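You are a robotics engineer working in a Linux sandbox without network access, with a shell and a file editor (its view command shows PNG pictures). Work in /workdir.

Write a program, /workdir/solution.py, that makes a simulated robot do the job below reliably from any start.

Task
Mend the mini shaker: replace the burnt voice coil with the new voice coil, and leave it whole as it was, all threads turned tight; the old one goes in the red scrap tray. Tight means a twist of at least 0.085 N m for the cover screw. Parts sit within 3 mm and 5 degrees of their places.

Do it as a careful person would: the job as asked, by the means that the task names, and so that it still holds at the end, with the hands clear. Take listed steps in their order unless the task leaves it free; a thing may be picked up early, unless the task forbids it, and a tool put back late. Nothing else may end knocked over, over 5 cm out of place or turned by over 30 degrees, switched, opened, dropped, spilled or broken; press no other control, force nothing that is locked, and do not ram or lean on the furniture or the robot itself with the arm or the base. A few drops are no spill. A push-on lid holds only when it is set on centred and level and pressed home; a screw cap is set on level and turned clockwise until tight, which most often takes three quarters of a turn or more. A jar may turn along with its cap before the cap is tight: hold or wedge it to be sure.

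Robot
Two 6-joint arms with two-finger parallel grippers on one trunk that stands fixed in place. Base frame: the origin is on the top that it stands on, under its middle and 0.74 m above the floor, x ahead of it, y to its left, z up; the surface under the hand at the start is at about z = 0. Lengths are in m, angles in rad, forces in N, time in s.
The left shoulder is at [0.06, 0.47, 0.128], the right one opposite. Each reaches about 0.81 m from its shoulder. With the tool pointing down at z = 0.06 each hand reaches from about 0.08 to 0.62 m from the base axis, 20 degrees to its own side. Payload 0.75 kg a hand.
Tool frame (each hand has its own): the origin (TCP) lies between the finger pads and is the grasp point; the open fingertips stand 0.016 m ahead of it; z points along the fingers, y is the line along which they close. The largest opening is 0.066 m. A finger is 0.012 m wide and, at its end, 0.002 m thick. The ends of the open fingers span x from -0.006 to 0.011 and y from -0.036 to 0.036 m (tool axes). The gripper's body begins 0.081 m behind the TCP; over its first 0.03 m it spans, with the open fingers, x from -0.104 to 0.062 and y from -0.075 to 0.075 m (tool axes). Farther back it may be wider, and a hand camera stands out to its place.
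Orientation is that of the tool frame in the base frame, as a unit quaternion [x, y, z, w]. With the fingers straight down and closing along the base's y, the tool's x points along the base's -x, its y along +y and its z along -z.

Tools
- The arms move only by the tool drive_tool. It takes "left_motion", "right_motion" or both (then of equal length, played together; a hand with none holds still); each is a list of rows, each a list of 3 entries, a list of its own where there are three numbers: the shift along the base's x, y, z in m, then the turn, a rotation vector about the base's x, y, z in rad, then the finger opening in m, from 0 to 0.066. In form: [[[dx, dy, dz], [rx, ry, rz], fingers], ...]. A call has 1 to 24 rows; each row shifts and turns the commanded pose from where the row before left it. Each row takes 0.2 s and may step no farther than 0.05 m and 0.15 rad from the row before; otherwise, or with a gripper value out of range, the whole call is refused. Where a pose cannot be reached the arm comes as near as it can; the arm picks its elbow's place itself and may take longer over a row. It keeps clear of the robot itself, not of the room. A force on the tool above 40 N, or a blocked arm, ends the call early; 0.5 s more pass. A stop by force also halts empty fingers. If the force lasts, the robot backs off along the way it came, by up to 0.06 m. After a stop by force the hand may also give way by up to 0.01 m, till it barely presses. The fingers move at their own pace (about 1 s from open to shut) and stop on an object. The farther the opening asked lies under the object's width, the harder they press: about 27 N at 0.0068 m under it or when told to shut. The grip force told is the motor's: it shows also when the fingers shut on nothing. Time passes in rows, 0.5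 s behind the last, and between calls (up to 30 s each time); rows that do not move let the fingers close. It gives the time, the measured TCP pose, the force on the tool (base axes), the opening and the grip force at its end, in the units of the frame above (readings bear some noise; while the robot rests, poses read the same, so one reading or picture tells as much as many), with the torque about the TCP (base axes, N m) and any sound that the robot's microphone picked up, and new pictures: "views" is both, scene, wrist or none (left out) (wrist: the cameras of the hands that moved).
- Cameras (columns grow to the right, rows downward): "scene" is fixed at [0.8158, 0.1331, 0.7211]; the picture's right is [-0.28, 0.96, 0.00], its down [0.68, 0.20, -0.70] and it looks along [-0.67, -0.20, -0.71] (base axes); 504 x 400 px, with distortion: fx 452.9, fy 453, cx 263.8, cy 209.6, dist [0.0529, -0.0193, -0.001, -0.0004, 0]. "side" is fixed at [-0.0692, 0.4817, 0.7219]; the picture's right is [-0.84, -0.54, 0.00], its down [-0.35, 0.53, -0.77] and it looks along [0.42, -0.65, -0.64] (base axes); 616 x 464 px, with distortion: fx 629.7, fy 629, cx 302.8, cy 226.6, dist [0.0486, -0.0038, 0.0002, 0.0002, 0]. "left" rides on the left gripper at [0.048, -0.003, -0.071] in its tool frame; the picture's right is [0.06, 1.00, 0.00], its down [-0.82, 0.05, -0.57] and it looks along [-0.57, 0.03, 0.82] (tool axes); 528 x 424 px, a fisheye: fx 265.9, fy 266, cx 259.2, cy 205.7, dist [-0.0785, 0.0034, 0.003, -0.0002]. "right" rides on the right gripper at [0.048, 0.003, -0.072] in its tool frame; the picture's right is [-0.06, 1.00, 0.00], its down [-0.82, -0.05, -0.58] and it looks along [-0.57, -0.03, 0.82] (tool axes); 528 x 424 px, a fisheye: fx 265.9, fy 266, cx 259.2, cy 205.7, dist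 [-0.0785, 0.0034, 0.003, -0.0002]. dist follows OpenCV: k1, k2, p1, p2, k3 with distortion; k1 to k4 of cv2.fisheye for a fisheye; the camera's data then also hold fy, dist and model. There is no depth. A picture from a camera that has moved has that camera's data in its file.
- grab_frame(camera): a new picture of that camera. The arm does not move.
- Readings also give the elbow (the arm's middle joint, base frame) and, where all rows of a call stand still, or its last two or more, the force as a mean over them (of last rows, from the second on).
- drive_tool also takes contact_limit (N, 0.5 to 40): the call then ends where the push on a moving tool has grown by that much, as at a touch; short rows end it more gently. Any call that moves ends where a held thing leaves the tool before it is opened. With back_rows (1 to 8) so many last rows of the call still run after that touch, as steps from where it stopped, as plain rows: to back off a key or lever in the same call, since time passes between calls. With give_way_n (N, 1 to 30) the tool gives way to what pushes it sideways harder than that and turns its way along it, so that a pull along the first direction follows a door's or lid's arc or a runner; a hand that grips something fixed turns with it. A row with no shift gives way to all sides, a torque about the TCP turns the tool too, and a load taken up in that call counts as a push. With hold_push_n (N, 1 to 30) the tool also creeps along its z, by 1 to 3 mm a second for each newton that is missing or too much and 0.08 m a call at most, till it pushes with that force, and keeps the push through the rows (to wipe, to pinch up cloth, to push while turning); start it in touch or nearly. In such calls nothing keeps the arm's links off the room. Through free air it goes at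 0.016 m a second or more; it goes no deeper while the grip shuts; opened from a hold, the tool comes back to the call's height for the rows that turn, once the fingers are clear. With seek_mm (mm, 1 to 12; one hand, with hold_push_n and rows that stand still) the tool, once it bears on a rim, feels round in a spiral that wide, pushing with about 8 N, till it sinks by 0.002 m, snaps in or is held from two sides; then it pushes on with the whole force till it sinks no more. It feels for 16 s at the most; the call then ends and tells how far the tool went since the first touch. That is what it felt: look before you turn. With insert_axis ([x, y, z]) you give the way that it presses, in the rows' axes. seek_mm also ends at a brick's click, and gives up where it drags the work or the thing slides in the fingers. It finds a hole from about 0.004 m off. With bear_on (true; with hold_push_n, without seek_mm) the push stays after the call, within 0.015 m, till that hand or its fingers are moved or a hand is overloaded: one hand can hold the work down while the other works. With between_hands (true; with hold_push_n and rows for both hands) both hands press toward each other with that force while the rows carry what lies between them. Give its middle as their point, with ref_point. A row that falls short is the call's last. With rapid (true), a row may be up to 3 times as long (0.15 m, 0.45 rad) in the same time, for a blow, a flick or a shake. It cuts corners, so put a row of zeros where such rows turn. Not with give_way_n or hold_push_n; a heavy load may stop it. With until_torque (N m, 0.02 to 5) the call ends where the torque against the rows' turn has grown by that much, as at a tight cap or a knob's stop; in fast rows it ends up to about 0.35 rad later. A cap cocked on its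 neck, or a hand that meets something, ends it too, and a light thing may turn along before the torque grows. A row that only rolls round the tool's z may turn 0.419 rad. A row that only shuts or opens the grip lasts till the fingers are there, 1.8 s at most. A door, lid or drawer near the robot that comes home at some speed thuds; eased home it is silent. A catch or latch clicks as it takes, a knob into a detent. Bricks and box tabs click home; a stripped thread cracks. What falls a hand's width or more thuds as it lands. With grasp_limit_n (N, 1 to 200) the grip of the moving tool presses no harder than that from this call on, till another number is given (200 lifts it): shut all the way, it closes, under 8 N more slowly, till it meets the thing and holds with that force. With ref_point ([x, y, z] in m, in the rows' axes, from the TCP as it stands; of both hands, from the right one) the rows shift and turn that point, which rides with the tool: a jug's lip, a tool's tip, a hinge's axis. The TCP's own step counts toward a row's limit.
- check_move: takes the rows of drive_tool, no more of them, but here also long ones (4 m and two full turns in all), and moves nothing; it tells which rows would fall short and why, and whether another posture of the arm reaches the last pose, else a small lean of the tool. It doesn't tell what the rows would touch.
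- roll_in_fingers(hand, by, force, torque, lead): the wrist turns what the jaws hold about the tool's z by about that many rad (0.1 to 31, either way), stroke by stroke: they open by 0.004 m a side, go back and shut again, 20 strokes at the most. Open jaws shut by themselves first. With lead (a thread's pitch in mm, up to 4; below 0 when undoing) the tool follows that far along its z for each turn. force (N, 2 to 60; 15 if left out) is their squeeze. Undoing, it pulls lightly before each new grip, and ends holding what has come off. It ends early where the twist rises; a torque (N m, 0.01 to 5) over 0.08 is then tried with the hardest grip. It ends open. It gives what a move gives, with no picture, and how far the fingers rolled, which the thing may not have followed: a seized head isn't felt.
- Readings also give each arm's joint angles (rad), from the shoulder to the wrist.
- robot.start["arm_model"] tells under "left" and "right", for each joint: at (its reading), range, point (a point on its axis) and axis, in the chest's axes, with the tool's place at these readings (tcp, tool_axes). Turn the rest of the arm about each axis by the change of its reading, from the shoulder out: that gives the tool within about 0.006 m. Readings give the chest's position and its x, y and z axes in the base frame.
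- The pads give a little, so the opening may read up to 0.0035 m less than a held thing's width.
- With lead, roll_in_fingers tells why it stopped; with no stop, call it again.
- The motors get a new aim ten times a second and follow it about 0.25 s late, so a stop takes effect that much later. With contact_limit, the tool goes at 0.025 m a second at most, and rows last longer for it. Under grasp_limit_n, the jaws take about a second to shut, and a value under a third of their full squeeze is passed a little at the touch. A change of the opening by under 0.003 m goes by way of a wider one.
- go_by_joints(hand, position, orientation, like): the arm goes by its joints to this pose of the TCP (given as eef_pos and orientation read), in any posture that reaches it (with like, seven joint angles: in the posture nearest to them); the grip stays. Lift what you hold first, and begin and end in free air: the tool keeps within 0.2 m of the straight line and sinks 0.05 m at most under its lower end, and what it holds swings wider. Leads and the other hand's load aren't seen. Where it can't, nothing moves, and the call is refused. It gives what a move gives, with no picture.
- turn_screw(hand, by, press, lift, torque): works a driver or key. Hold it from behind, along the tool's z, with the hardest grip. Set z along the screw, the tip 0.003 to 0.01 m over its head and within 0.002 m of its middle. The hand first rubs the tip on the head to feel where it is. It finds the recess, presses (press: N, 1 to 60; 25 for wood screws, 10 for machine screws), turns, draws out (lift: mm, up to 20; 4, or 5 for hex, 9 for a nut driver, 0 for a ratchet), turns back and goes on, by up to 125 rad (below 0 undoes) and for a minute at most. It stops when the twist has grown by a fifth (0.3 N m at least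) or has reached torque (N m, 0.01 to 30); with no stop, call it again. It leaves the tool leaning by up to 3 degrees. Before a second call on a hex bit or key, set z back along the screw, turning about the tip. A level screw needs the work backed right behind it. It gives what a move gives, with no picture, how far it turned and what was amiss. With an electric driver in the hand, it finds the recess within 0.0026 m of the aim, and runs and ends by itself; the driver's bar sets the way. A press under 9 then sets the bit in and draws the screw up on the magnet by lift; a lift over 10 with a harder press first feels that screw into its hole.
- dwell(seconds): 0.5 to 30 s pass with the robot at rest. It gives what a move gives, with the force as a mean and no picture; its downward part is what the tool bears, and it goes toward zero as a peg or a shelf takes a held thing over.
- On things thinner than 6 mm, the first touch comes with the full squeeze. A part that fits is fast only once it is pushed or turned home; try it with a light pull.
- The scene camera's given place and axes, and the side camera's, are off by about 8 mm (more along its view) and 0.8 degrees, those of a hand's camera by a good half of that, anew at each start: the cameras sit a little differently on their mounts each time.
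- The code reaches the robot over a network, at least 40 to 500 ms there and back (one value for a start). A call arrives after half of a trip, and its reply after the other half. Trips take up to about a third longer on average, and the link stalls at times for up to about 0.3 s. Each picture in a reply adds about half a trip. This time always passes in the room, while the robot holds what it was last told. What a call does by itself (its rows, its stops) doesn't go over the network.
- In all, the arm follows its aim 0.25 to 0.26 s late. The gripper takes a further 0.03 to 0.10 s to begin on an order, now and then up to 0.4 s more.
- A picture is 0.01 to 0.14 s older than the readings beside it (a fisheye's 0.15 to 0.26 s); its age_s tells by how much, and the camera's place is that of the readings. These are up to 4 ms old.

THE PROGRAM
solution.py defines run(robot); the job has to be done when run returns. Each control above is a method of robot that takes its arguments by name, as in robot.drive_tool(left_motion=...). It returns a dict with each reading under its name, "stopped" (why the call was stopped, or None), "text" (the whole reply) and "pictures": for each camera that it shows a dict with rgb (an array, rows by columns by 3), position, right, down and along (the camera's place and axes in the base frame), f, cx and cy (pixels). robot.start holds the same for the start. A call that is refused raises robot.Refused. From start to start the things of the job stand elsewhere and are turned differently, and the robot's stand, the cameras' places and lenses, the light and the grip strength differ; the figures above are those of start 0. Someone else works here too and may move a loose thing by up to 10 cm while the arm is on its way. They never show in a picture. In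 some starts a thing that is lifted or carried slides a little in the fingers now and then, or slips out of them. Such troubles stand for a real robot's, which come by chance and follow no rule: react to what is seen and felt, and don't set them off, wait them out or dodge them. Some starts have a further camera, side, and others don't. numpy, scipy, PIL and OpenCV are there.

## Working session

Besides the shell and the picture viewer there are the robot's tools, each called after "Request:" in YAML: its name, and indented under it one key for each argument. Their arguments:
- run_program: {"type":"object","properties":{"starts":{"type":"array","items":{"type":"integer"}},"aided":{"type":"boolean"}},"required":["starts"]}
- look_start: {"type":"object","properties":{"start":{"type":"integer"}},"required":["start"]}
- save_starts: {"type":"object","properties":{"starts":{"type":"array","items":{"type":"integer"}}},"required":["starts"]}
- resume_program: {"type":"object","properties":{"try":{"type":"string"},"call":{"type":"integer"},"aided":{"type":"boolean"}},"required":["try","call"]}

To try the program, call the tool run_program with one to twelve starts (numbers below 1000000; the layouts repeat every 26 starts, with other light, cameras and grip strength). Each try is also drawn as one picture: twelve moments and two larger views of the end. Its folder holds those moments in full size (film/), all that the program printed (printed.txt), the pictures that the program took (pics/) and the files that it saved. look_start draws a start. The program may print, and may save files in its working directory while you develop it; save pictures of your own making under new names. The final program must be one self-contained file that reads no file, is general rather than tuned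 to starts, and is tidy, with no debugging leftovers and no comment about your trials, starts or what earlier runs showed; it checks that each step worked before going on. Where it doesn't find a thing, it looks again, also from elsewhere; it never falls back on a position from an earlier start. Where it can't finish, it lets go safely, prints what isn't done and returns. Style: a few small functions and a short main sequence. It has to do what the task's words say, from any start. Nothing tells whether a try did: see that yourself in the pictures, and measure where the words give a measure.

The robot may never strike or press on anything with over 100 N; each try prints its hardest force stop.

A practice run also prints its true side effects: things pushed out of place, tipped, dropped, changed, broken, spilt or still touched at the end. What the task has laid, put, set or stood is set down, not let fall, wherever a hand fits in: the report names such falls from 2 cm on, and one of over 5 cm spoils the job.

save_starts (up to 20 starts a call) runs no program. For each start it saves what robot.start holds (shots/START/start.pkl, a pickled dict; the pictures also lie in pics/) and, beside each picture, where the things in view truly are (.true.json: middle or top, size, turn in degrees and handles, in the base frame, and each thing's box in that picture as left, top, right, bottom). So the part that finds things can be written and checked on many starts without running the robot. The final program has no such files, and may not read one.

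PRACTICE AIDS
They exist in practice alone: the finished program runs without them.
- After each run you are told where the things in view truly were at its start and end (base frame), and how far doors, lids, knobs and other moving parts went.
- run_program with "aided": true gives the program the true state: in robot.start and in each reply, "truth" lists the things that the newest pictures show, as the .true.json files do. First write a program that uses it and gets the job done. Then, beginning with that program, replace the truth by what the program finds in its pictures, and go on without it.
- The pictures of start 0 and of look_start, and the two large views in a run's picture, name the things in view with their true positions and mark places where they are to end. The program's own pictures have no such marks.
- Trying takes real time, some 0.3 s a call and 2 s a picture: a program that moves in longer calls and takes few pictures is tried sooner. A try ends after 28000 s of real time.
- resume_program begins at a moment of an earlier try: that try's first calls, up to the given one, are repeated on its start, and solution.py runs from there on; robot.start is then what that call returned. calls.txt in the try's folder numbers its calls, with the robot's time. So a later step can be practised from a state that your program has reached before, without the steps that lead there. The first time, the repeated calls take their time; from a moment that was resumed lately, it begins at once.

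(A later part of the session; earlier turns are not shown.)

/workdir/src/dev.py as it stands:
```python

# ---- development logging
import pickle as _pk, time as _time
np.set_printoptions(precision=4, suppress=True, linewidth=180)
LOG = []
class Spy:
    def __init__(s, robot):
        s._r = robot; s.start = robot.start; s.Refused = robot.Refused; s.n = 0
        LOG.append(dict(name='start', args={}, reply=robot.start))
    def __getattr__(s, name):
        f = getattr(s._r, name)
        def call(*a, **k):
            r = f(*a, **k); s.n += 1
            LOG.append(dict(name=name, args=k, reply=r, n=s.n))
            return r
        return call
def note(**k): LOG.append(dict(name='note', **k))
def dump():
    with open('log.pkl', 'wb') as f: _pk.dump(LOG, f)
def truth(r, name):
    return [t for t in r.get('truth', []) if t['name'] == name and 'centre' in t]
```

Request:
run_program:
  starts: [11]

```text
start 11: the program ran to its end; ended at 264 s after 160 calls; force stops 0; side effects: none; picture: runs/009_start11/film.png
truly, at the start (base frame, m): mini shaker body middle [0.318, 0.073, 0.038], turned -94.0 degrees; new voice coil middle [0.385, -0.199, 0.039], turned 164.0 degrees; shaker cover middle [0.318, 0.073, 0.079], turned -94.0 degrees; cover screw middle [0.321, 0.117, 0.07], turned -94.0 degrees; cover screw middle [0.316, 0.029, 0.07], turned -94.0 degrees; burnt voice coil middle [0.318, 0.073, 0.074], turned -94.0 degrees; red scrap tray top [0.3, 0.374, 0.004], turned -97.0 degrees; red lead middle [0.412, -0.47, 0.003]; yellow lead middle [0.412, -0.494, 0.003]; green lead middle [0.412, -0.518, 0.003]; blue lead middle [0.412, -0.542, 0.003]; white lead middle [0.412, -0.566, 0.003]; red shop towel middle [0.57, 0.406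, 0.023], its own corners [[0.642, 0.394, 0.011], [0.627, 0.324, 0.001], [0.598, 0.349, 0.02], [0.526, 0.506, 0.001]], 21% lying open; t-handle hex key middle [0.305, -0.265, 0.059], turned -38.0 degrees; red scrap tray middle [0.3, 0.374, 0.015], turned -97.0 degrees; orange t-shirt middle [0.571, -0.327, 0.03], its own corners (two of the hem, then the upper outer ends) [[0.539, -0.338, 0.009], [0.565, -0.345, 0.001], [0.629, -0.413, 0.001], [0.544, -0.227, 0.002]], the middle of its top edge [0.615, -0.31, 0.002], 22% lying open
truly, at the end (base frame, m): mini shaker body middle [0.318, 0.073, 0.038], turned -94.0 degrees; new voice coil middle [0.385, -0.199, 0.039], turned 164.0 degrees; shaker cover middle [0.318, 0.073, 0.079], turned -94.0 degrees; cover screw middle [0.321, 0.117, 0.07], turned -94.0 degrees; cover screw middle [0.316, 0.029, 0.07], turned -94.0 degrees; burnt voice coil middle [0.318, 0.073, 0.074], turned -94.0 degrees; red scrap tray top [0.3, 0.374, 0.004], turned -97.0 degrees; shaker leaflet middle [0.548, 0.002, 0.133], turned -91.0 degrees; spares board middle [0.314, -0.221, 0.02], turned -128.0 degrees; t-handle hex key middle [0.305, -0.265, 0.059], turned -38.0 degrees; red shop towel middle [0.57, 0.406, 0.023], its own corners [[0.642, 0.394, 0.011], [0.627, 0.324, 0.001], [0.598, 0.349, 0.02], [0.526, 0.506, 0.001]], 21% lying open; red scrap tray middle [0.3, 0.374, 0.015], turned -97.0 degrees; blue shop towel middle [0.3, 0.538, 0.016], its own corners [[0.311, 0.576, 0.001], [0.379, 0.533, 0.019], [0.353, 0.554, 0.019], [0.178, 0.584, 0.001]], 29% lying open; orange t-shirt middle [0.571, -0.327, 0.03], its own corners (two of the hem, then the upper outer ends) [[0.539, -0.338, 0.009], [0.565, -0.345, 0.001], [0.629,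 -0.413, 0.001], [0.544, -0.227, 0.002]], the middle of its top edge [0.615, -0.31, 0.002], 22% lying open
0 1.1/-1.2 0.4/-0.5 0.8/-0.5 0.3/-0.3 | later [-0.1   0.45  0.4   0.26 -0.   -0.05]
1 2.2/+3.0 1.0/-1.7 0.5/+0.5 0.2/+0.6 | later [ 0.07 -0.04  0.92  0.18  0.01  0.01]
2 1.3/+0.5 0.2/+0.4 | later [0.03 0.33 0.45 0.58 0.24 0.26]
3 0.4/+1.0 0.7/-0.7 0.7/-0.8 0.8/-0.7 0.3/-0.6 | later [-0.18 -0.12 -0.37 -0.03 -0.19  0.1 ]
4 1.2/-1.8 1.2/+1.6 0.6/-0.6 0.7/-0.5 1.1/-0.4 0.4/-0.2 | later [ 0.23  0.21  0.12 -0.01 -0.6   0.12]
5 0.7/+2.3 0.8/-2.1 1.1/+1.3 1.1/+0.6 0.5/+0.7 0.6/+0.8 1.0/+0.8 0.7/+0.8 | later [-0.36 -0.49  0.74  0.09 -0.08  0.35]
6 0.6/+0.2 0.7/+0.2 0.8/+0.1 0.7/+0.4 0.4/+0.6 1.6/+0.4 0.5/+0.4 0.4/+0.6 | later [-0.65 -0.77  0.83 -0.24 -0.29  0.26]
7 0.2/-1.0 1.0/-0.9 0.4/-0.7 | later [-0.02  0.11 -0.14 -0.17 -0.1  -0.19]
8 1.7/-0.4 0.9/-0.5 0.8/-0.3 0.4/-0.3 | later [ 0.92 -0.8   0.06 -0.32 -0.1  -0.31]
9 2.5/+2.1 0.3/-2.0 1.1/+1.1 1.1/-0.4 0.3/-0.4 | later [-0.08  0.22 -0.16 -0.27  0.35 -0.5 ]
10 1.4/+0.0 0.8/-0.1 0.1/-0.0 | later [-0.17  0.08  0.3   0.17  0.08  0.15]
11 0.8/-0.1 0.7/-0.0 0.8/+0.2 0.3/+0.3 | later [ 0.    0.1   0.7   0.31 -0.02  0.03]
0 1.7/-1.7 0.5/+1.8 1.5/-2.4 1.4/+0.8 0.8/+0.8 0.4/+1.2 0.1/+1.6 0.9/-0.6 | later [-0.29  1.02 -0.85  0.18 -0.12  0.41]
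1 0.3/+0.1 0.5/+0.1 0.5/+0.2 0.9/-0.8 0.6/-0.7 0.5/-0.8 0.2/-0.7 | later [-0.11 -0.08 -0.46  0.13  0.37 -0.13]
2 1.5/-0.0 0.6/-1.6 1.6/-1.2 0.8/+0.3 0.6/+0.2 0.9/+0.7 0.4/+0.8 | later [-0.58 -0.08  0.81 -0.02  0.13  0.26]
3 2.2/-0.0 0.5/+0.4 0.1/+0.7 | later [-0.16 -0.31  1.29 -0.38 -0.23  0.32]
4 1.5/+0.4 0.3/+1.0 1.3/+0.7 0.5/+0.7 1.3/+0.7 0.6/+0.5 0.2/+0.7 | later [ 0.03  0.38  0.86  0.1  -0.04  0.11]
5 4.2/-0.7 2.0/-2.5 0.3/+1.2 1.2/-2.1 1.9/+3.4 2.1/-1.8 1.6/+2.4 1.0/-2.3 | later [-0.23  0.06 -2.02  0.    0.01  0.22]
6 1.0/-0.8 0.4/-0.5 0.5/-0.2 0.8/-0.0 0.8/+0.3 0.6/+0.4 0.5/+0.6 0.7/+0.7 | later [-0.13 -1.04  1.06 -0.32 -0.14 -0.19]
7 0.6/+2.1 0.5/-1.5 0.9/-0.1 0.8/+0.5 0.4/+1.4 0.5/-1.6 1.2/+0.4 0.3/+0.7 | later [ 0.35  0.33  0.89 -0.   -0.21  0.07]
8 0.9/-1.3 2.0/+3.0 1.6/-2.5 1.0/+1.4 1.0/-0.1 1.0/-0.0 1.5/-0.8 0.7/-1.0 | later [-0.53  0.76 -1.52  0.53  0.15  0.18]
9 0.2/+1.3 1.0/-3.6 0.5/+2.7 1.2/-0.1 1.0/+0.1 0.4/+0.5 0.8/+0.7 0.8/+1.0 | later [-1.08 -0.04  1.57  0.17  0.34  0.25]
10 1.2/+2.7 0.5/-0.3 0.2/-0.6 | later [-0.19  0.09 -0.18  0.07 -0.04  0.05]
11 0.8/-1.2 0.7/+0.7 0.4/-0.1 | later [-0.38 -0.32  0.05 -0.11  0.18 -0.08]
```

```bash
cd /workdir && cat b.sh && wc -l src/*.py && cat src/kin.py src/vis.py
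```

```text
#!/bin/bash
cd /workdir/src; cat kin.py vis.py models.py hand.py dev.py "$@" > ../solution.py; python3 -m py_compile ../solution.py
   21 src/dev.py
   23 src/e1.py
   49 src/e2.py
   17 src/e3.py
   31 src/e4.py
   13 src/e5.py
   34 src/ex.py
  154 src/hand.py
  106 src/kin.py
   51 src/models.py
  185 src/vis.py
   27 src/x1.py
  711 total
import cv2
import numpy as np
from scipy import ndimage
from scipy.optimize import least_squares
from scipy.spatial.transform import Rotation

# ---------------------------------------------------------------- rigid motions

UP = np.array([0.0, 0.0, 1.0])


def rot(vector):
    return Rotation.from_rotvec(vector).as_matrix()


def rotvec(matrix):
    return Rotation.from_matrix(matrix[:3, :3]).as_rotvec()


def pose(position=(0, 0, 0), turn=np.eye(3)):
    frame = np.eye(4)
    frame[:3, :3], frame[:3, 3] = turn, position
    return frame


def inv(frame):
    return pose(-frame[:3, :3].T @ frame[:3, 3], frame[:3, :3].T)


def apply(frame, points):
    return np.asarray(points, float) @ frame[:3, :3].T + frame[:3, 3]


def nudge(frame, step):
    """The frame shifted by step[:3] and turned about its origin by step[3:], in the outer axes."""
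    return pose(frame[:3, 3] + step[:3], rot(step[3:]) @ frame[:3, :3])


def gap(target, frame):
    """The step that nudges frame onto target."""
    return np.r_[target[:3, 3] - frame[:3, 3], rotvec(target[:3, :3] @ frame[:3, :3].T)]


def upright(position, yaw=0.0):
    return pose(position, rot(UP * yaw))


def hanging(position, yaw=0.0, pitch=0.0):
    """A tool pose with the fingers down; pitch swings the fingertips away from the camera's side."""
    return pose(position, rot(UP * yaw) @ rot([0, np.pi - pitch, 0]))


def yaw_of(frame):
    return np.arctan2(-frame[0, 1], frame[1, 1])


def wrap(angle, period=2 * np.pi):
    return (angle + period / 2) % period - period / 2


def unit(vector):
    return vector / np.maximum(np.linalg.norm(vector, axis=-1, keepdims=True), 1e-12)


class Chain:
    """The kinematics of one arm, from the robot's own description of it."""

    def __init__(self, start, side):
        model = start["arm_model"][side]
        chest = pose(start["chest position"])
        self.used = [i for i, (low, high) in enumerate(model["range"]) if high > low]
        self.zero = np.array(model["at"])[self.used]
        self.limits = np.array(model["range"])[self.used]
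        self.points = apply(chest, np.array(model["point"])[self.used])
        self.axes = unit(np.array(model["axis"])[self.used])
        self.tool = chest @ pose(model["tcp"], Rotation.from_matrix(np.array(model["tool_axes"]).T).as_matrix())
        self.shoulder = self.points[1]

    def links(self, q):
        """The tool's pose, and each joint's point and axis."""
        frame, points, axes = np.eye(4), [], []
        for point, axis, turn in zip(self.points, self.axes, rot(self.axes * (q - self.zero)[:, None])):
            points.append(apply(frame, point))
            axes.append(frame[:3, :3] @ axis)
            frame = frame @ pose(point - turn @ point, turn)
        return frame @ self.tool, np.array(points), np.array(axes)

    def forward(self, q):
        return self.links(q)[0]

    def jacobian(self, q):
        tool, points, axes = self.links(q)
        return tool, np.vstack([np.cross(axes, tool[:3, 3] - points).T, axes.T])

    def inverse(self, target, seed, margin=0.02):
        """The joint angles near seed that reach target, or None."""
        q = np.array(seed, float)
        for _ in range(40):
            tool, jacobian = self.jacobian(q)
            error = gap(target, tool)
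            if np.abs(error).max() < 2e-6:
                inside = (q > self.limits[:, 0] + margin) & (q < self.limits[:, 1] - margin)
                return q if inside.all() else None
            step = np.linalg.solve(jacobian.T @ jacobian + 1e-6 * np.eye(6), jacobian.T @ error)
            q += step * min(1.0, 0.4 / np.abs(step).max())
        return None


# ---------------------------------------------------------------- cameras and edge fitting


class View:
    """One picture with its lens; frame is the camera's pose in the base frame."""

    def __init__(self, picture, frame=None):
        self.rgb = np.asarray(picture["rgb"])[:, :, :3].astype(np.float32) / 255
        axes = np.array([picture["right"], picture["down"], picture["along"]], float).T
        self.told = pose(picture["position"], Rotation.from_matrix(axes).as_matrix())
        self.frame = self.told if frame is None else frame
        self.focal = np.array([picture["f"], picture.get("fy", picture["f"])])
        self.centre = np.array([picture["cx"], picture["cy"]])
        self.dist = np.array(picture.get("dist", np.zeros(5)), float)
        self.fisheye = picture.get("model") == "fisheye"
        self.hidden = np.zeros(self.rgb.shape[:2], bool)
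        if self.fisheye:
            rows, columns = np.indices(self.hidden.shape)
            self.hidden |= np.hypot(columns - self.centre[0], rows - self.centre[1]) > 258

    def bend(self, value):
        """The distorted radius for an angle off the axis (fisheye) or its tangent."""
        terms = self.dist if self.fisheye else self.dist[:2]
        return value * (1 + sum(k * value ** (2 * i + 2) for i, k in enumerate(terms)))

    def pixels(self, points):
        """Where points given in the camera's own axes show."""
        aside = np.maximum(np.hypot(points[..., 0], points[..., 1]), 1e-9)
        angle = np.minimum(np.arctan2(aside, points[..., 2]), 1.6 if self.fisheye else 0.9)
        radius = self.bend(angle if self.fisheye else np.tan(angle))
        return points[..., :2] * (radius / aside)[..., None] * self.focal + self.centre

    def project(self, points):
        return self.pixels(apply(inv(self.frame), points))

    def rays(self, pixels):
        """The directions of pixels in the camera's own axes."""
        flat = (np.asarray(pixels, float) - self.centre) / self.focal
        radius = np.maximum(np.linalg.norm(flat, axis=-1), 1e-9)
        table = np.linspace(0, 1.6, 800)
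        angle = np.interp(radius, self.bend(table), table if self.fisheye else np.arctan(table))
        return np.concatenate([flat * (np.sin(angle) / radius)[..., None], np.cos(angle)[..., None]], -1)

    def on_level(self, pixels, height):
        """Where the rays of pixels meet the level plane at that height."""
        rays = self.rays(pixels) @ self.frame[:3, :3].T
        reach = (height - self.frame[2, 3]) / np.minimum(rays[..., 2], -0.02)
        return self.frame[:3, 3] + rays * reach[..., None]

    def sample(self, pixels, image=None):
        image = self.rgb if image is None else image
        flat = np.asarray(pixels, np.float32).reshape(-1, 2)
        planes = image.reshape(image.shape[:2] + (-1,))
        values = [ndimage.map_coordinates(planes[..., i], flat[:, ::-1].T, order=1, mode="nearest")
                  for i in range(planes.shape[2])]
        return np.stack(values, -1).reshape(np.shape(pixels)[:-1] + image.shape[2:])

    def shows(self, pixels):
        column, row = np.moveaxis(np.round(pixels).astype(int), -1, 0)
        height, width = self.hidden.shape
        inside = (column > 0) & (column < width - 1) & (row > 0) & (row < height - 1)
        return inside & ~self.hidden[row.clip(0, height - 1), column.clip(0, width - 1)]


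class Drum:
    """An upright cylinder of a model, with a bore if it is a ring; tones are (top, side, bore's wall)."""

    def __init__(self, x, y, radius, low, high, tones, bore=0.0):
        self.middle, self.radius, self.bore = np.array([x, y]), radius, bore
        self.low, self.high, self.tones = low, high, tones

    def span(self, eye, rays, radius):
        """Where rays enter and leave the endless cylinder of that radius."""
        start = eye[:2] - self.middle
        a = np.maximum((rays[:, :2] ** 2).sum(1), 1e-12)
        b = rays[:, :2] @ start
        square = b * b - a * (start @ start - radius ** 2)
        root = np.sqrt(np.maximum(square, 0))
        return np.where(square > 0, (-b - root) / a, np.inf), np.where(square > 0, (-b + root) / a, -np.inf)

    def hit(self, eye, rays):
        """The distance along each ray, and which of the tones it meets."""
        levels = (np.array([[self.low], [self.high]]) - eye[2]) / np.where(rays[:, 2] == 0, 1e-9, rays[:, 2])
        enter, leave = self.span(eye, rays, self.radius)
        face = (enter > levels.min(0)).astype(int)
        enter, leave = np.maximum(enter, levels.min(0)), np.minimum(leave, levels.max(0))
        if self.bore:
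            hole_in, hole_out = self.span(eye, rays, self.bore)
            through = (enter > hole_in) & (enter < hole_out)
            enter, face = np.where(through, hole_out, enter), np.where(through, 2, face)
        return np.where((enter < leave) & (enter > 0), enter, np.inf), face

    def edges(self, eye, spacing):
        """Points on the rims and outlines, and the direction of the edge at each."""
        points, along = [], []
        for radius in filter(None, (self.radius, self.bore)):
            angles = np.linspace(0, 2 * np.pi, int(np.clip(2 * np.pi * radius / spacing, 16, 100)), endpoint=False)
            out = np.c_[np.cos(angles), np.sin(angles), 0 * angles]
            for height in (self.low, self.high):
                points.append(np.r_[self.middle, height] + radius * out)
                along.append(np.cross(UP, out))
        towards = eye[:2] - self.middle
        count = int((self.high - self.low) / spacing)
        if count and np.hypot(*towards) > 1.1 * self.radius:
            for sign in (-1, 1):
                angle = np.arctan2(towards[1], towards[0]) + sign * np.arccos(self.radius / np.hypot(*towards))
                foot = self.middle + self.radius * np.array([np.cos(angle), np.sin(angle)])
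                points.append(np.c_[np.tile(foot, (count, 1)), np.linspace(self.low, self.high, count + 2)[1:-1]])
                along.append(np.tile(UP, (count, 1)))
        return np.vstack(points), np.vstack(along)


class Slab:
    """An upright box of a model, centred on its axis; tones are (top, side)."""

    def __init__(self, half_x, half_y, low, high, tones):
        self.corners, self.tones = np.array([[-half_x, -half_y, low], [half_x, half_y, high]]), tones

    def hit(self, eye, rays):
        walls = (self.corners[:, None] - eye) / np.where(rays == 0, 1e-9, rays)
        enter, leave = walls.min(0).max(1), walls.max(0).min(1)
        return np.where((enter < leave) & (enter > 0), enter, np.inf), (walls.min(0).argmax(1) < 2).astype(int)

    def edges(self, eye, spacing):
        points, along = [], []
        for axis in (0, 1):
            run = np.linspace(*self.corners[:, axis], int(self.corners[1, axis] / spacing) + 2)[1:-1]
            for across in self.corners[:, 1 - axis]:
                for height in self.corners[:, 2]:
                    line = np.full((len(run), 3), height)
                    line[:, axis], line[:, 1 - axis] = run, across
                    points.append(line)
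                    along.append(np.tile(np.eye(3)[axis], (len(run), 1)))
        return np.vstack(points), np.vstack(along)


def trace(scene, rays, ground):
    """For rays from the camera into a scene of (solids, pose in the camera's axes): the depth, tone and owner met."""
    depth, owner = np.full(len(rays), np.inf), np.full(len(rays), -1)
    tone = np.tile(np.array(ground, float), (len(rays), 1))
    for index, (solids, frame) in enumerate(scene):
        eye, local = inv(frame)[:3, 3], rays @ frame[:3, :3]
        for solid in solids:
            reach, face = solid.hit(eye, local)
            nearer = reach < depth
            depth[nearer], owner[nearer] = reach[nearer], index
            tone[nearer] = np.array(solid.tones, float)[face[nearer]]
    return depth, tone, owner


def outline(view, solids, frame, others, ground, spacing=0.002):
    """The model's edges that should show: their points, pixels, normals in the picture and change of tone."""
    parts = [solid.edges(inv(frame)[:3, 3], spacing) for solid in solids]
    points, along = (np.vstack(column) for column in zip(*parts))
    seen = apply(frame, points)
    pixels = view.pixels(seen)
    normals = unit(view.pixels(apply(frame, points + 1e-4 * along)) - pixels)[:, ::-1] * [1, -1]
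    scene = [(solids, frame)] + list(others)
    depth = trace(scene, unit(seen), ground)[0]
    keep = (depth > np.linalg.norm(seen, axis=1) - 0.0008) & view.shows(pixels + 3 * normals) & view.shows(pixels - 3 * normals)
    index = np.flatnonzero(keep)
    probes = pixels[index] + np.array([-2.2, -0.3, 0.3, 2.2])[:, None, None] * normals[index]
    tones = trace(scene, view.rays(probes.reshape(-1, 2)), ground)[1].reshape(4, -1, 3)
    change = tones[2] - tones[1]
    clean = np.abs(tones[0] - tones[1]).sum(1) + np.abs(tones[3] - tones[2]).sum(1) < 0.25 * np.abs(change).sum(1)
    good = clean & (np.linalg.norm(change, axis=1) > 0.2)
    return points[index[good]], pixels[index[good]], normals[index[good]], change[good]


def find_edges(view, pixels, normals, change, reach):
    """How far along its normal each edge truly lies, and its strength as a share of the expected one."""
    steps = np.arange(-reach - 2, reach + 2.01, 0.5)
    where = pixels[:, None] + steps[None, :, None] * normals[:, None]
    profile = np.einsum("nsc,nc->ns", view.sample(where), change / (change ** 2).sum(1, keepdims=True))
    slope = ndimage.gaussian_filter1d(profile, 1.4, axis=1, order=1, mode="nearest") * 7
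    slope[~view.shows(where)] = 0
    peak = 4 + (np.minimum(slope, 0.9 + 0.1 * slope) * np.exp(-0.35 * (steps / reach) ** 2))[:, 4:-4].argmax(1)
    rows = np.arange(len(peak))
    for _ in range(2):
        peak = np.clip(peak + slope[rows[:, None], peak[:, None] + [-1, 0, 1]].argmax(1) - 1, 1, len(steps) - 2)
    before, at, after = (slope[rows, peak + k] for k in (-1, 0, 1))
    shift = np.clip(0.5 * (before - after) / np.minimum(before - 2 * at + after, -1e-9), -1, 1)
    return steps[peak] + 0.5 * shift, at
```

```bash
cd /workdir && cat src/models.py src/hand.py src/dev.py src/ex.py src/e4.py
```

```text
# ---------------------------------------------------------------- what the things look like

MAT, WHITE, PALE, BLACK = (.5, .65, .5), (.9, .9, .9), (.5, .6, .5), (.17, .17, .17)
BLUE, BURNT, BRASS, COPPER = (.18, .25, .3), (.2, .15, .1), (.75, .58, .2), (.85, .55, .22)

SCREW_X, DOWEL_Y = 0.044, 0.041
BODY = [Slab(0.0602, 0.0602, 0, 0.0083, (BLACK, BLACK)), Drum(0, 0, 0.0361, 0.008, 0.062, (BLUE, BLUE)),
        Drum(0, 0, 0.0361, 0.062, 0.067, (WHITE, PALE, PALE), 0.0285)]
BODY += [Drum(s * SCREW_X, 0, 0.008, 0.008, 0.067, (BLUE, BLUE)) for s in (-1, 1)]
BODY += [Drum(0, s * DOWEL_Y, 0.0055, 0.05, 0.067, (BLUE, BLUE)) for s in (-1, 1)]
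COVER = [Drum(0, 0, 0.0361, 0.067, 0.075, (WHITE, PALE, BURNT), 0.0113), Drum(0, 0, 0.018, 0.075, 0.091, (WHITE, WHITE, BURNT), 0.0113)]
COVER += [Drum(s * SCREW_X, 0, 0.00925, 0.067, 0.075, (WHITE, PALE)) for s in (-1, 1)]
COVER += [Drum(0, s * DOWEL_Y, 0.0071, 0.067, 0.073, (WHITE, PALE)) for s in (-1, 1)]
INSIDE = [Drum(0, 0, 0.0112, 0.07, 0.082, (BURNT, BURNT)), Drum(0, 0, 0.006, 0.08, 0.104, (BURNT, BURNT))]
HEADS = [Drum(s * SCREW_X, 0, 0.00478, 0.075, 0.0803, (BLACK, BLACK)) for s in (-1, 1)]

# One finger's outline in the tool frame, y counted from its gripping face: shoulder, outer edge, tip, inner edge.
FINGER = np.array([[.030, .050, -.028], [.01718, .0212, -.0285], [.00853, .00033, .01647], [-.00131, -.00008, .01544],
                   [-.02719, .00722, -.05456]])
FINGERTIP = 0.016


def fit_pose(view, solids, frame, spread, others=(), reaches=(8, 4, 2, 2), pivot=(0, 0, 0)):
    """Fits a model, whose pose in the camera's axes is about frame, to the picture's edges.

    spread tells how far the pose may be off, along and about the model's own axes at pivot. Gives the pose,
    the share of the expected edges that were found there, and how well the picture alone pins the pose down.
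    """
    centre, step = pose(pivot), np.zeros(6)
    placed = lambda step: frame @ centre @ pose(step[:3], rot(step[3:])) @ inv(centre)
    prior = np.diag(1 / np.square(spread))
    for reach in reaches:
        points, pixels, normals, change = outline(view, solids, placed(step), others, MAT)
        if len(points) < 12:
            return frame, 0.0, np.zeros((6, 6))
        offset, strength = find_edges(view, pixels, normals, change, reach)
        misfit = lambda step: ((view.pixels(apply(placed(step), points)) - pixels) * normals).sum(1) - offset
        slopes = np.array([(misfit(step + 1e-6 * axis) + offset) / 1e-6 for axis in np.eye(6)]).T
        slopes = np.c_[slopes, -change.mean(1)]
        begin, bloom = step.copy(), 0.0
        for width in np.array([3, 2, 1.4, 1, 1]) * max(0.4, reach / 6):
            residual = slopes @ np.r_[step - begin, bloom] - offset
            weight = (strength > 0.25) / (1 + (residual / width) ** 2) / (2 * width) ** 2
            evidence = slopes.T @ (slopes * weight[:, None])
            normal = evidence + np.diag(np.r_[np.diag(prior), 1 / 0.3 ** 2])
            pull = slopes.T @ (weight * residual) + np.r_[prior @ step, (bloom - 0.3) / 0.3 ** 2]
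            update = np.linalg.solve(normal, pull)
            step, bloom = step - update[:6], bloom - update[6]
    return placed(step), np.mean((strength > 0.25) & (np.abs(residual) < 0.8)), evidence[:6, :6]


# ---------------------------------------------------------------- one hand

WIDE = 0.066
ROLL = np.eye(6)[5]
PLAY = np.array([0.001, 0.0115, 0.006, 0.0, 0.0, 0.0])  # half the joints' dead bands


class Trouble(Exception):
    pass


class Hand:
    """An arm with its camera. Poses are true ones: the readings, corrected by what the camera has seen."""

    def __init__(self, robot, side):
        self.robot, self.side = robot, side
        self.chain = Chain(robot.start, side)
        self.offsets, self.fix, self.sightings = np.zeros(6), np.eye(4), []
        self.slack, self.grip = np.zeros(6), WIDE
        self.read(robot.start)
        self.mount = self.told_mount = inv(self.chain.forward(self.q)) @ View(robot.start["pictures"][side]).told

    def read(self, reply):
        self.reply, self.width = reply, reply[self.side + "_gripper_width"]
        self.force = np.array(reply[self.side + "_contact_force"])
        self.q = np.array(reply[self.side + "_joint angles"])[self.chain.used]
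        tool, jacobian = self.chain.jacobian(self.q)
        miss = np.array(reply[self.side + "_eef_pos"]) - tool[:3, 3]
        self.q += jacobian[:3].T @ np.linalg.solve(jacobian[:3] @ jacobian[:3].T + 0.1 * np.eye(3), miss)
        return reply

    @property
    def at(self):
        return self.fix @ self.chain.forward(self.q + self.offsets)

    def joints_for(self, target, seed=None):
        q = self.chain.inverse(inv(self.fix) @ target, (self.q if seed is None else seed) + self.offsets, 0.0)
        if q is None or (q - self.offsets < self.chain.limits[:, 0] + 0.03).any() \
                or (q - self.offsets > self.chain.limits[:, 1] - 0.03).any():
            return None
        return q - self.offsets

    def heading(self, point):
        return np.arctan2(*(np.asarray(point) - self.chain.shoulder)[1::-1])

    def send(self, aims, grip=None, **options):
        """Commands the joints along aims; the slack is what the command is then ahead of the joints."""
        self.grip = self.grip if grip is None else grip
        frames = [self.chain.forward(q) for q in [self.q + self.slack] + list(aims)]
        steps = [gap(after, before) for before, after in zip(frames, frames[1:])]
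        rows = [[step[:3].tolist(), step[3:].tolist(), float(self.grip)] for step in steps]
        reply = self.read(self.robot.drive_tool(**{self.side + "_motion": rows}, **options))
        self.slack = np.zeros(6) if reply["stopped"] else aims[-1] - self.q
        return reply

    def move(self, target, stride=0.03, grip=None, free=True, wiggle=True, **options):
        """A straight move, with each joint's dead band taken up first. Gives what stopped it, if anything."""
        begin, whole = self.at, gap(target, self.at)
        count = int(max(1, np.ceil(np.linalg.norm(whole[:3]) / stride), np.ceil(np.linalg.norm(whole[3:]) / 0.11)))
        path, aims, slack = [self.q], [], self.slack
        for k in range(1, count + 1):
            path.append(self.joints_for(nudge(begin, whole * k / count), path[-1]))
            if path[-1] is None:
                raise Trouble(f"the {self.side} hand can't reach {target[:3, 3].round(3)}")
            change = path[-1] - path[-2]
            slack = np.where(np.abs(change) > 0.0006 / count, np.sign(change) * PLAY, np.clip(slack, -PLAY, PLAY))
            aims += [path[0] + slack] * (k == 1) + [path[-1] + slack]
        aims += [aims[-1] + 0.03 * ROLL, aims[-1]] * wiggle
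        for first in range(0, len(aims), 24):
            if self.send(aims[first:first + 24], grip, **options)["stopped"]:
                return self.reply["stopped"]
        if free:
            before = path[0]
            moved = np.sign(self.q - before) == np.sign(slack)
            self.slack = np.where(moved & (np.abs(self.q - before) > 0.003), slack, np.clip(self.slack, -PLAY, PLAY))
        return None

    def relax(self, grip=None, rows=1):
        self.send([self.q] * rows, grip)

    def trim(self, target):
        """Takes out a small sideways miss with the wrist alone, whose joints have next to no dead band."""
        weight = np.array([1, 1, 0.1, 0.02, 0.02, 0.02])
        jacobian = self.chain.jacobian(self.q + self.offsets)[1][:, 3:] * weight[:, None]
        aim = self.q + np.r_[0, 0, 0, np.linalg.lstsq(jacobian, gap(target, self.at) * weight, rcond=None)[0]]
        self.send([aim, aim + 0.03 * ROLL, aim])
        self.slack[3:] = 0

    def settle(self, target, aside=0.0004, height=0.001, tries=7):
        for _ in range(tries):
            miss = gap(target, self.at)
            if abs(miss[2]) > height or np.hypot(*miss[:2]) > 0.003 or np.linalg.norm(miss[3:]) > 0.02:
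                self.move(target, 0.01)
            elif np.hypot(*miss[:2]) > aside or np.abs(self.slack).max() > 0.005:
                self.trim(target)
            else:
                break

    def fingers(self, opening=None):
        """The two fingers' outlines in the tool frame."""
        half = FINGER + [0, (self.width if opening is None else opening) / 2, 0]
        return [half * [1, sign, 1] for sign in (-1, 1)]

    def look(self, mask=True):
        reply = self.robot.grab_frame(camera=self.side)
        if self.side + "_joint angles" in reply:
            before = self.q
            self.read(reply)
            self.slack = self.slack + before - self.q
        view = View(reply["pictures"][self.side], self.at @ self.mount)
        cover = np.zeros(view.hidden.shape, np.uint8)
        for finger, edge in zip(self.fingers(), (-99, 999)):
            line = np.vstack([np.linspace(a, b, 8) for a, b in zip(finger, finger[1:])])
            line = view.pixels(apply(inv(self.mount), line))
            corners = np.vstack([line, [line[-1, 0], 999], [edge, 999], [edge, line[0, 1]]])
            cv2.fillPoly(cover, [np.round(corners).astype(np.int32)], 1)
        view.hidden |= mask & ndimage.binary_dilation(cover, iterations=2)
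        return view

    def find_mount(self, view):
        """Finds where the camera truly sits on the hand, from the open fingers' edges. Gives the share found."""
        runs = [(1, 0.15, 0.92, 14), (2, 0.18, 0.82, 10), (3, 0.04, 0.7, 18)]
        points, along = [], []
        for finger, sign in zip(self.fingers(), (-1, 1)):
            for k, begin, end, count in runs:
                points.append(finger[k] + np.linspace(begin, end, count)[:, None] * (finger[k + 1] - finger[k]))
                along.append(np.tile(sign * unit(finger[k + 1] - finger[k]), (count, 1)))
        points, along, step = np.vstack(points), np.vstack(along), np.zeros(6)
        seen = lambda step, points: view.pixels(apply(inv(nudge(self.told_mount, step)), points))
        for reach in (32, 20, 12, 6, 3, 2):
            pixels = seen(step, points)
            normals = unit(seen(step, points + 1e-4 * along) - pixels)[:, ::-1] * [1, -1]
            offset, strength = find_edges(view, pixels, normals, np.full((len(points), 3), -0.4), reach)
            misfit = lambda step: np.r_[(((seen(step, points) - pixels) * normals).sum(1) - offset) * (strength > 0.4),
                                        step / np.repeat([0.004, 0.005], 3) * 0.15]
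            result = least_squares(misfit, step, loss="cauchy", f_scale=max(0.4, reach / 5), x_scale=1e-3)
            step = result.x
        self.mount = nudge(self.told_mount, step)
        return np.mean((strength > 0.4) & (np.abs(result.fun[:-6]) < 0.7))

    def learn(self, camera):
        """Takes in a sighting of the camera's true pose."""
        tool = camera @ inv(self.mount)
        self.sightings.append((self.q, tool))
        rows, values = [np.eye(6) / 0.05], [-self.offsets / 0.05]
        for q, seen in self.sightings[-40:]:
            expected, jacobian = self.chain.jacobian(q + self.offsets)
            weight = 1 / np.repeat([0.001, 0.004], 3)
            rows.append(jacobian * weight[:, None])
            values.append(gap(seen, expected) * weight)
        self.offsets = self.offsets + np.linalg.lstsq(np.vstack(rows), np.concatenate(values), rcond=None)[0]
        self.fix = tool @ inv(self.chain.forward(self.q + self.offsets))

# ---- development logging
import pickle as _pk, time as _time
np.set_printoptions(precision=4, suppress=True, linewidth=180)
LOG = []
class Spy:
    def __init__(s, robot):
        s._r = robot; s.start = robot.start; s.Refused = robot.Refused; s.n = 0
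        LOG.append(dict(name='start', args={}, reply=robot.start))
    def __getattr__(s, name):
        f = getattr(s._r, name)
        def call(*a, **k):
            r = f(*a, **k); s.n += 1
            LOG.append(dict(name=name, args=k, reply=r, n=s.n))
            return r
        return call
def note(**k): LOG.append(dict(name='note', **k))
def dump():
    with open('log.pkl', 'wb') as f: _pk.dump(LOG, f)
def truth(r, name):
    return [t for t in r.get('truth', []) if t['name'] == name and 'centre' in t]
def say(*a): print(*a)
def mm(g): return np.r_[g[:3]*1e3, np.degrees(g[3:])].round(2)
def sight(h, B, model, first=False):
    v = h.look(); T = inv(v.frame) @ B
    if first:
        w=(v.rgb.min(2)>0.62*np.percentile(v.rgb.min(2),99)/0.9+0.08).astype(np.uint8)
        n,l,s,c=cv2.connectedComponentsWithStats(w); e=v.pixels(apply(T,[0,0,.077]))
        k=min((k for k in range(1,n) if s[k,4]>1500),key=lambda k:np.linalg.norm(c[k]-e))
        T = pose(turn=rot(np.cross(v.rays(e),v.rays(c[k])))) @ T
    T2, share, ev = fit_pose(v, model, T, np.repeat([.02,.1],3) if first else np.repeat([.003,.01],3), reaches=(16,10,6,3,2,2) if first else (6,3,2,2), pivot=(0,0,.075))
    before = h.at
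    if share > .5: h.learn(B @ inv(T2))
    say('  sight share %.2f' % share, mm(gap(h.at, before)))
    return v
def setup(robot):
    b = truth(robot.start, 'mini shaker body')[0]; c = np.array(b['centre']); c[2] = 0
    B = upright(c, np.radians(b['yaw']))
    R, L = Hand(robot,'right'), Hand(robot,'left')
    a, o = (R, L) if c[1] < 0.02 else (L, R)
    s = 1 if a is R else -1
    o.move(hanging([0.25, 0.40*s, 0.25], -0.3*s))
    hd = a.heading(c)
    a.move(hanging(c+[0,0,0.16], hd)); a.relax()
    say('mount', a.find_mount(a.look(False)), mm(gap(a.mount, a.told_mount)))
    sight(a, B, BODY+COVER+INSIDE+HEADS, True)
    return a, o, B, hd
def extra(r): return [l for l in r['text'].split('\n') if not l.startswith(('left_','right_','chest','time'))]
def tr(r, name): return [(t['centre'], t['yaw'], t['tilt']) for t in truth(r, name)]

_send = Hand.send
def _logged(self, aims, grip=None, **k):
    q, sl = self.q.copy(), self.slack.copy(); r = _send(self, aims, grip, **k)
    note(side=self.side, q0=q, slack=sl, aims=np.array(aims), q1=self.q.copy(), at=self.at); return r
Hand.send = _logged
def head(h, v, B, s, z0):
    T = inv(v.frame) @ B
    others = [(BODY+COVER+INSIDE, T)]
    m = [Drum(s*SCREW_X,0,.00478,.075,.0803,(BLACK,BLACK)), Drum(s*SCREW_X,0,.003,.06,.075,(BLACK,BLACK))]
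    best = max((fit_pose(v, m, T @ pose([0,0,z]), [.0003,.0003,.003,.001,.001,.001], others, reaches=(3,2), pivot=(s*SCREW_X,0,.078)) for z in (z0, z0+.002)), key=lambda r: r[1])
    return (inv(T) @ best[0])[:3,3], best[1]
def run(robot):
    robot = Spy(robot)
    try:
        a, o, B, hd = setup(robot); M = BODY+COVER+INSIDE
        S = apply(B, [SCREW_X, 0, 0])
        a.move(hanging(S+[0,0,.135], hd), grip=0.018); sight(a, B, M)
        y0 = hd - 2.0; rise = 0
        T = hanging(S+[0,0,.105], y0); a.move(T); a.settle(T); sight(a, B, M)
        for k in range(11):
            T = hanging(S+[0,0,.0925+rise], y0)
            a.move(T, .005); e=[a.error(T)]
            for j in range(5):
                if a.error(T) < .0005: break
                a.move(T); e.append(a.error(T))
            say('errs', np.round(np.array(e)*1e3,1), mm(gap(a.at, T)))
            a.relax(grip=0.0); w = a.width; t0 = a.reply['right_wrist_torque']
            q = a.q; up = a.joints_for(pose([0,0,.0015]) @ a.at) - q
            sgn = -1 if a.side == 'right' else 1
            a.send([q + (up + sgn*4.0*ROLL)*i/10 + np.sign(up)*PLAY for i in range(1,11)])
            say(k, 'w', w, a.width, mm(gap(a.at, T)), 'F', a.force, t0, a.reply['right_wrist_torque'], extra(a.reply)[1:])
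            a.relax(); a.relax(grip=0.018)
            v = sight(a, B, M); d, sh = head(a, v, B, 1, rise); rise = d[2]
            say('   head', (d*1e3).round(2), round(sh,2), tr(a.reply, 'cover screw'))
            q = a.q; a.send([q - sgn*4.0*ROLL*i/10 for i in range(1,11)])
    finally: dump()
```

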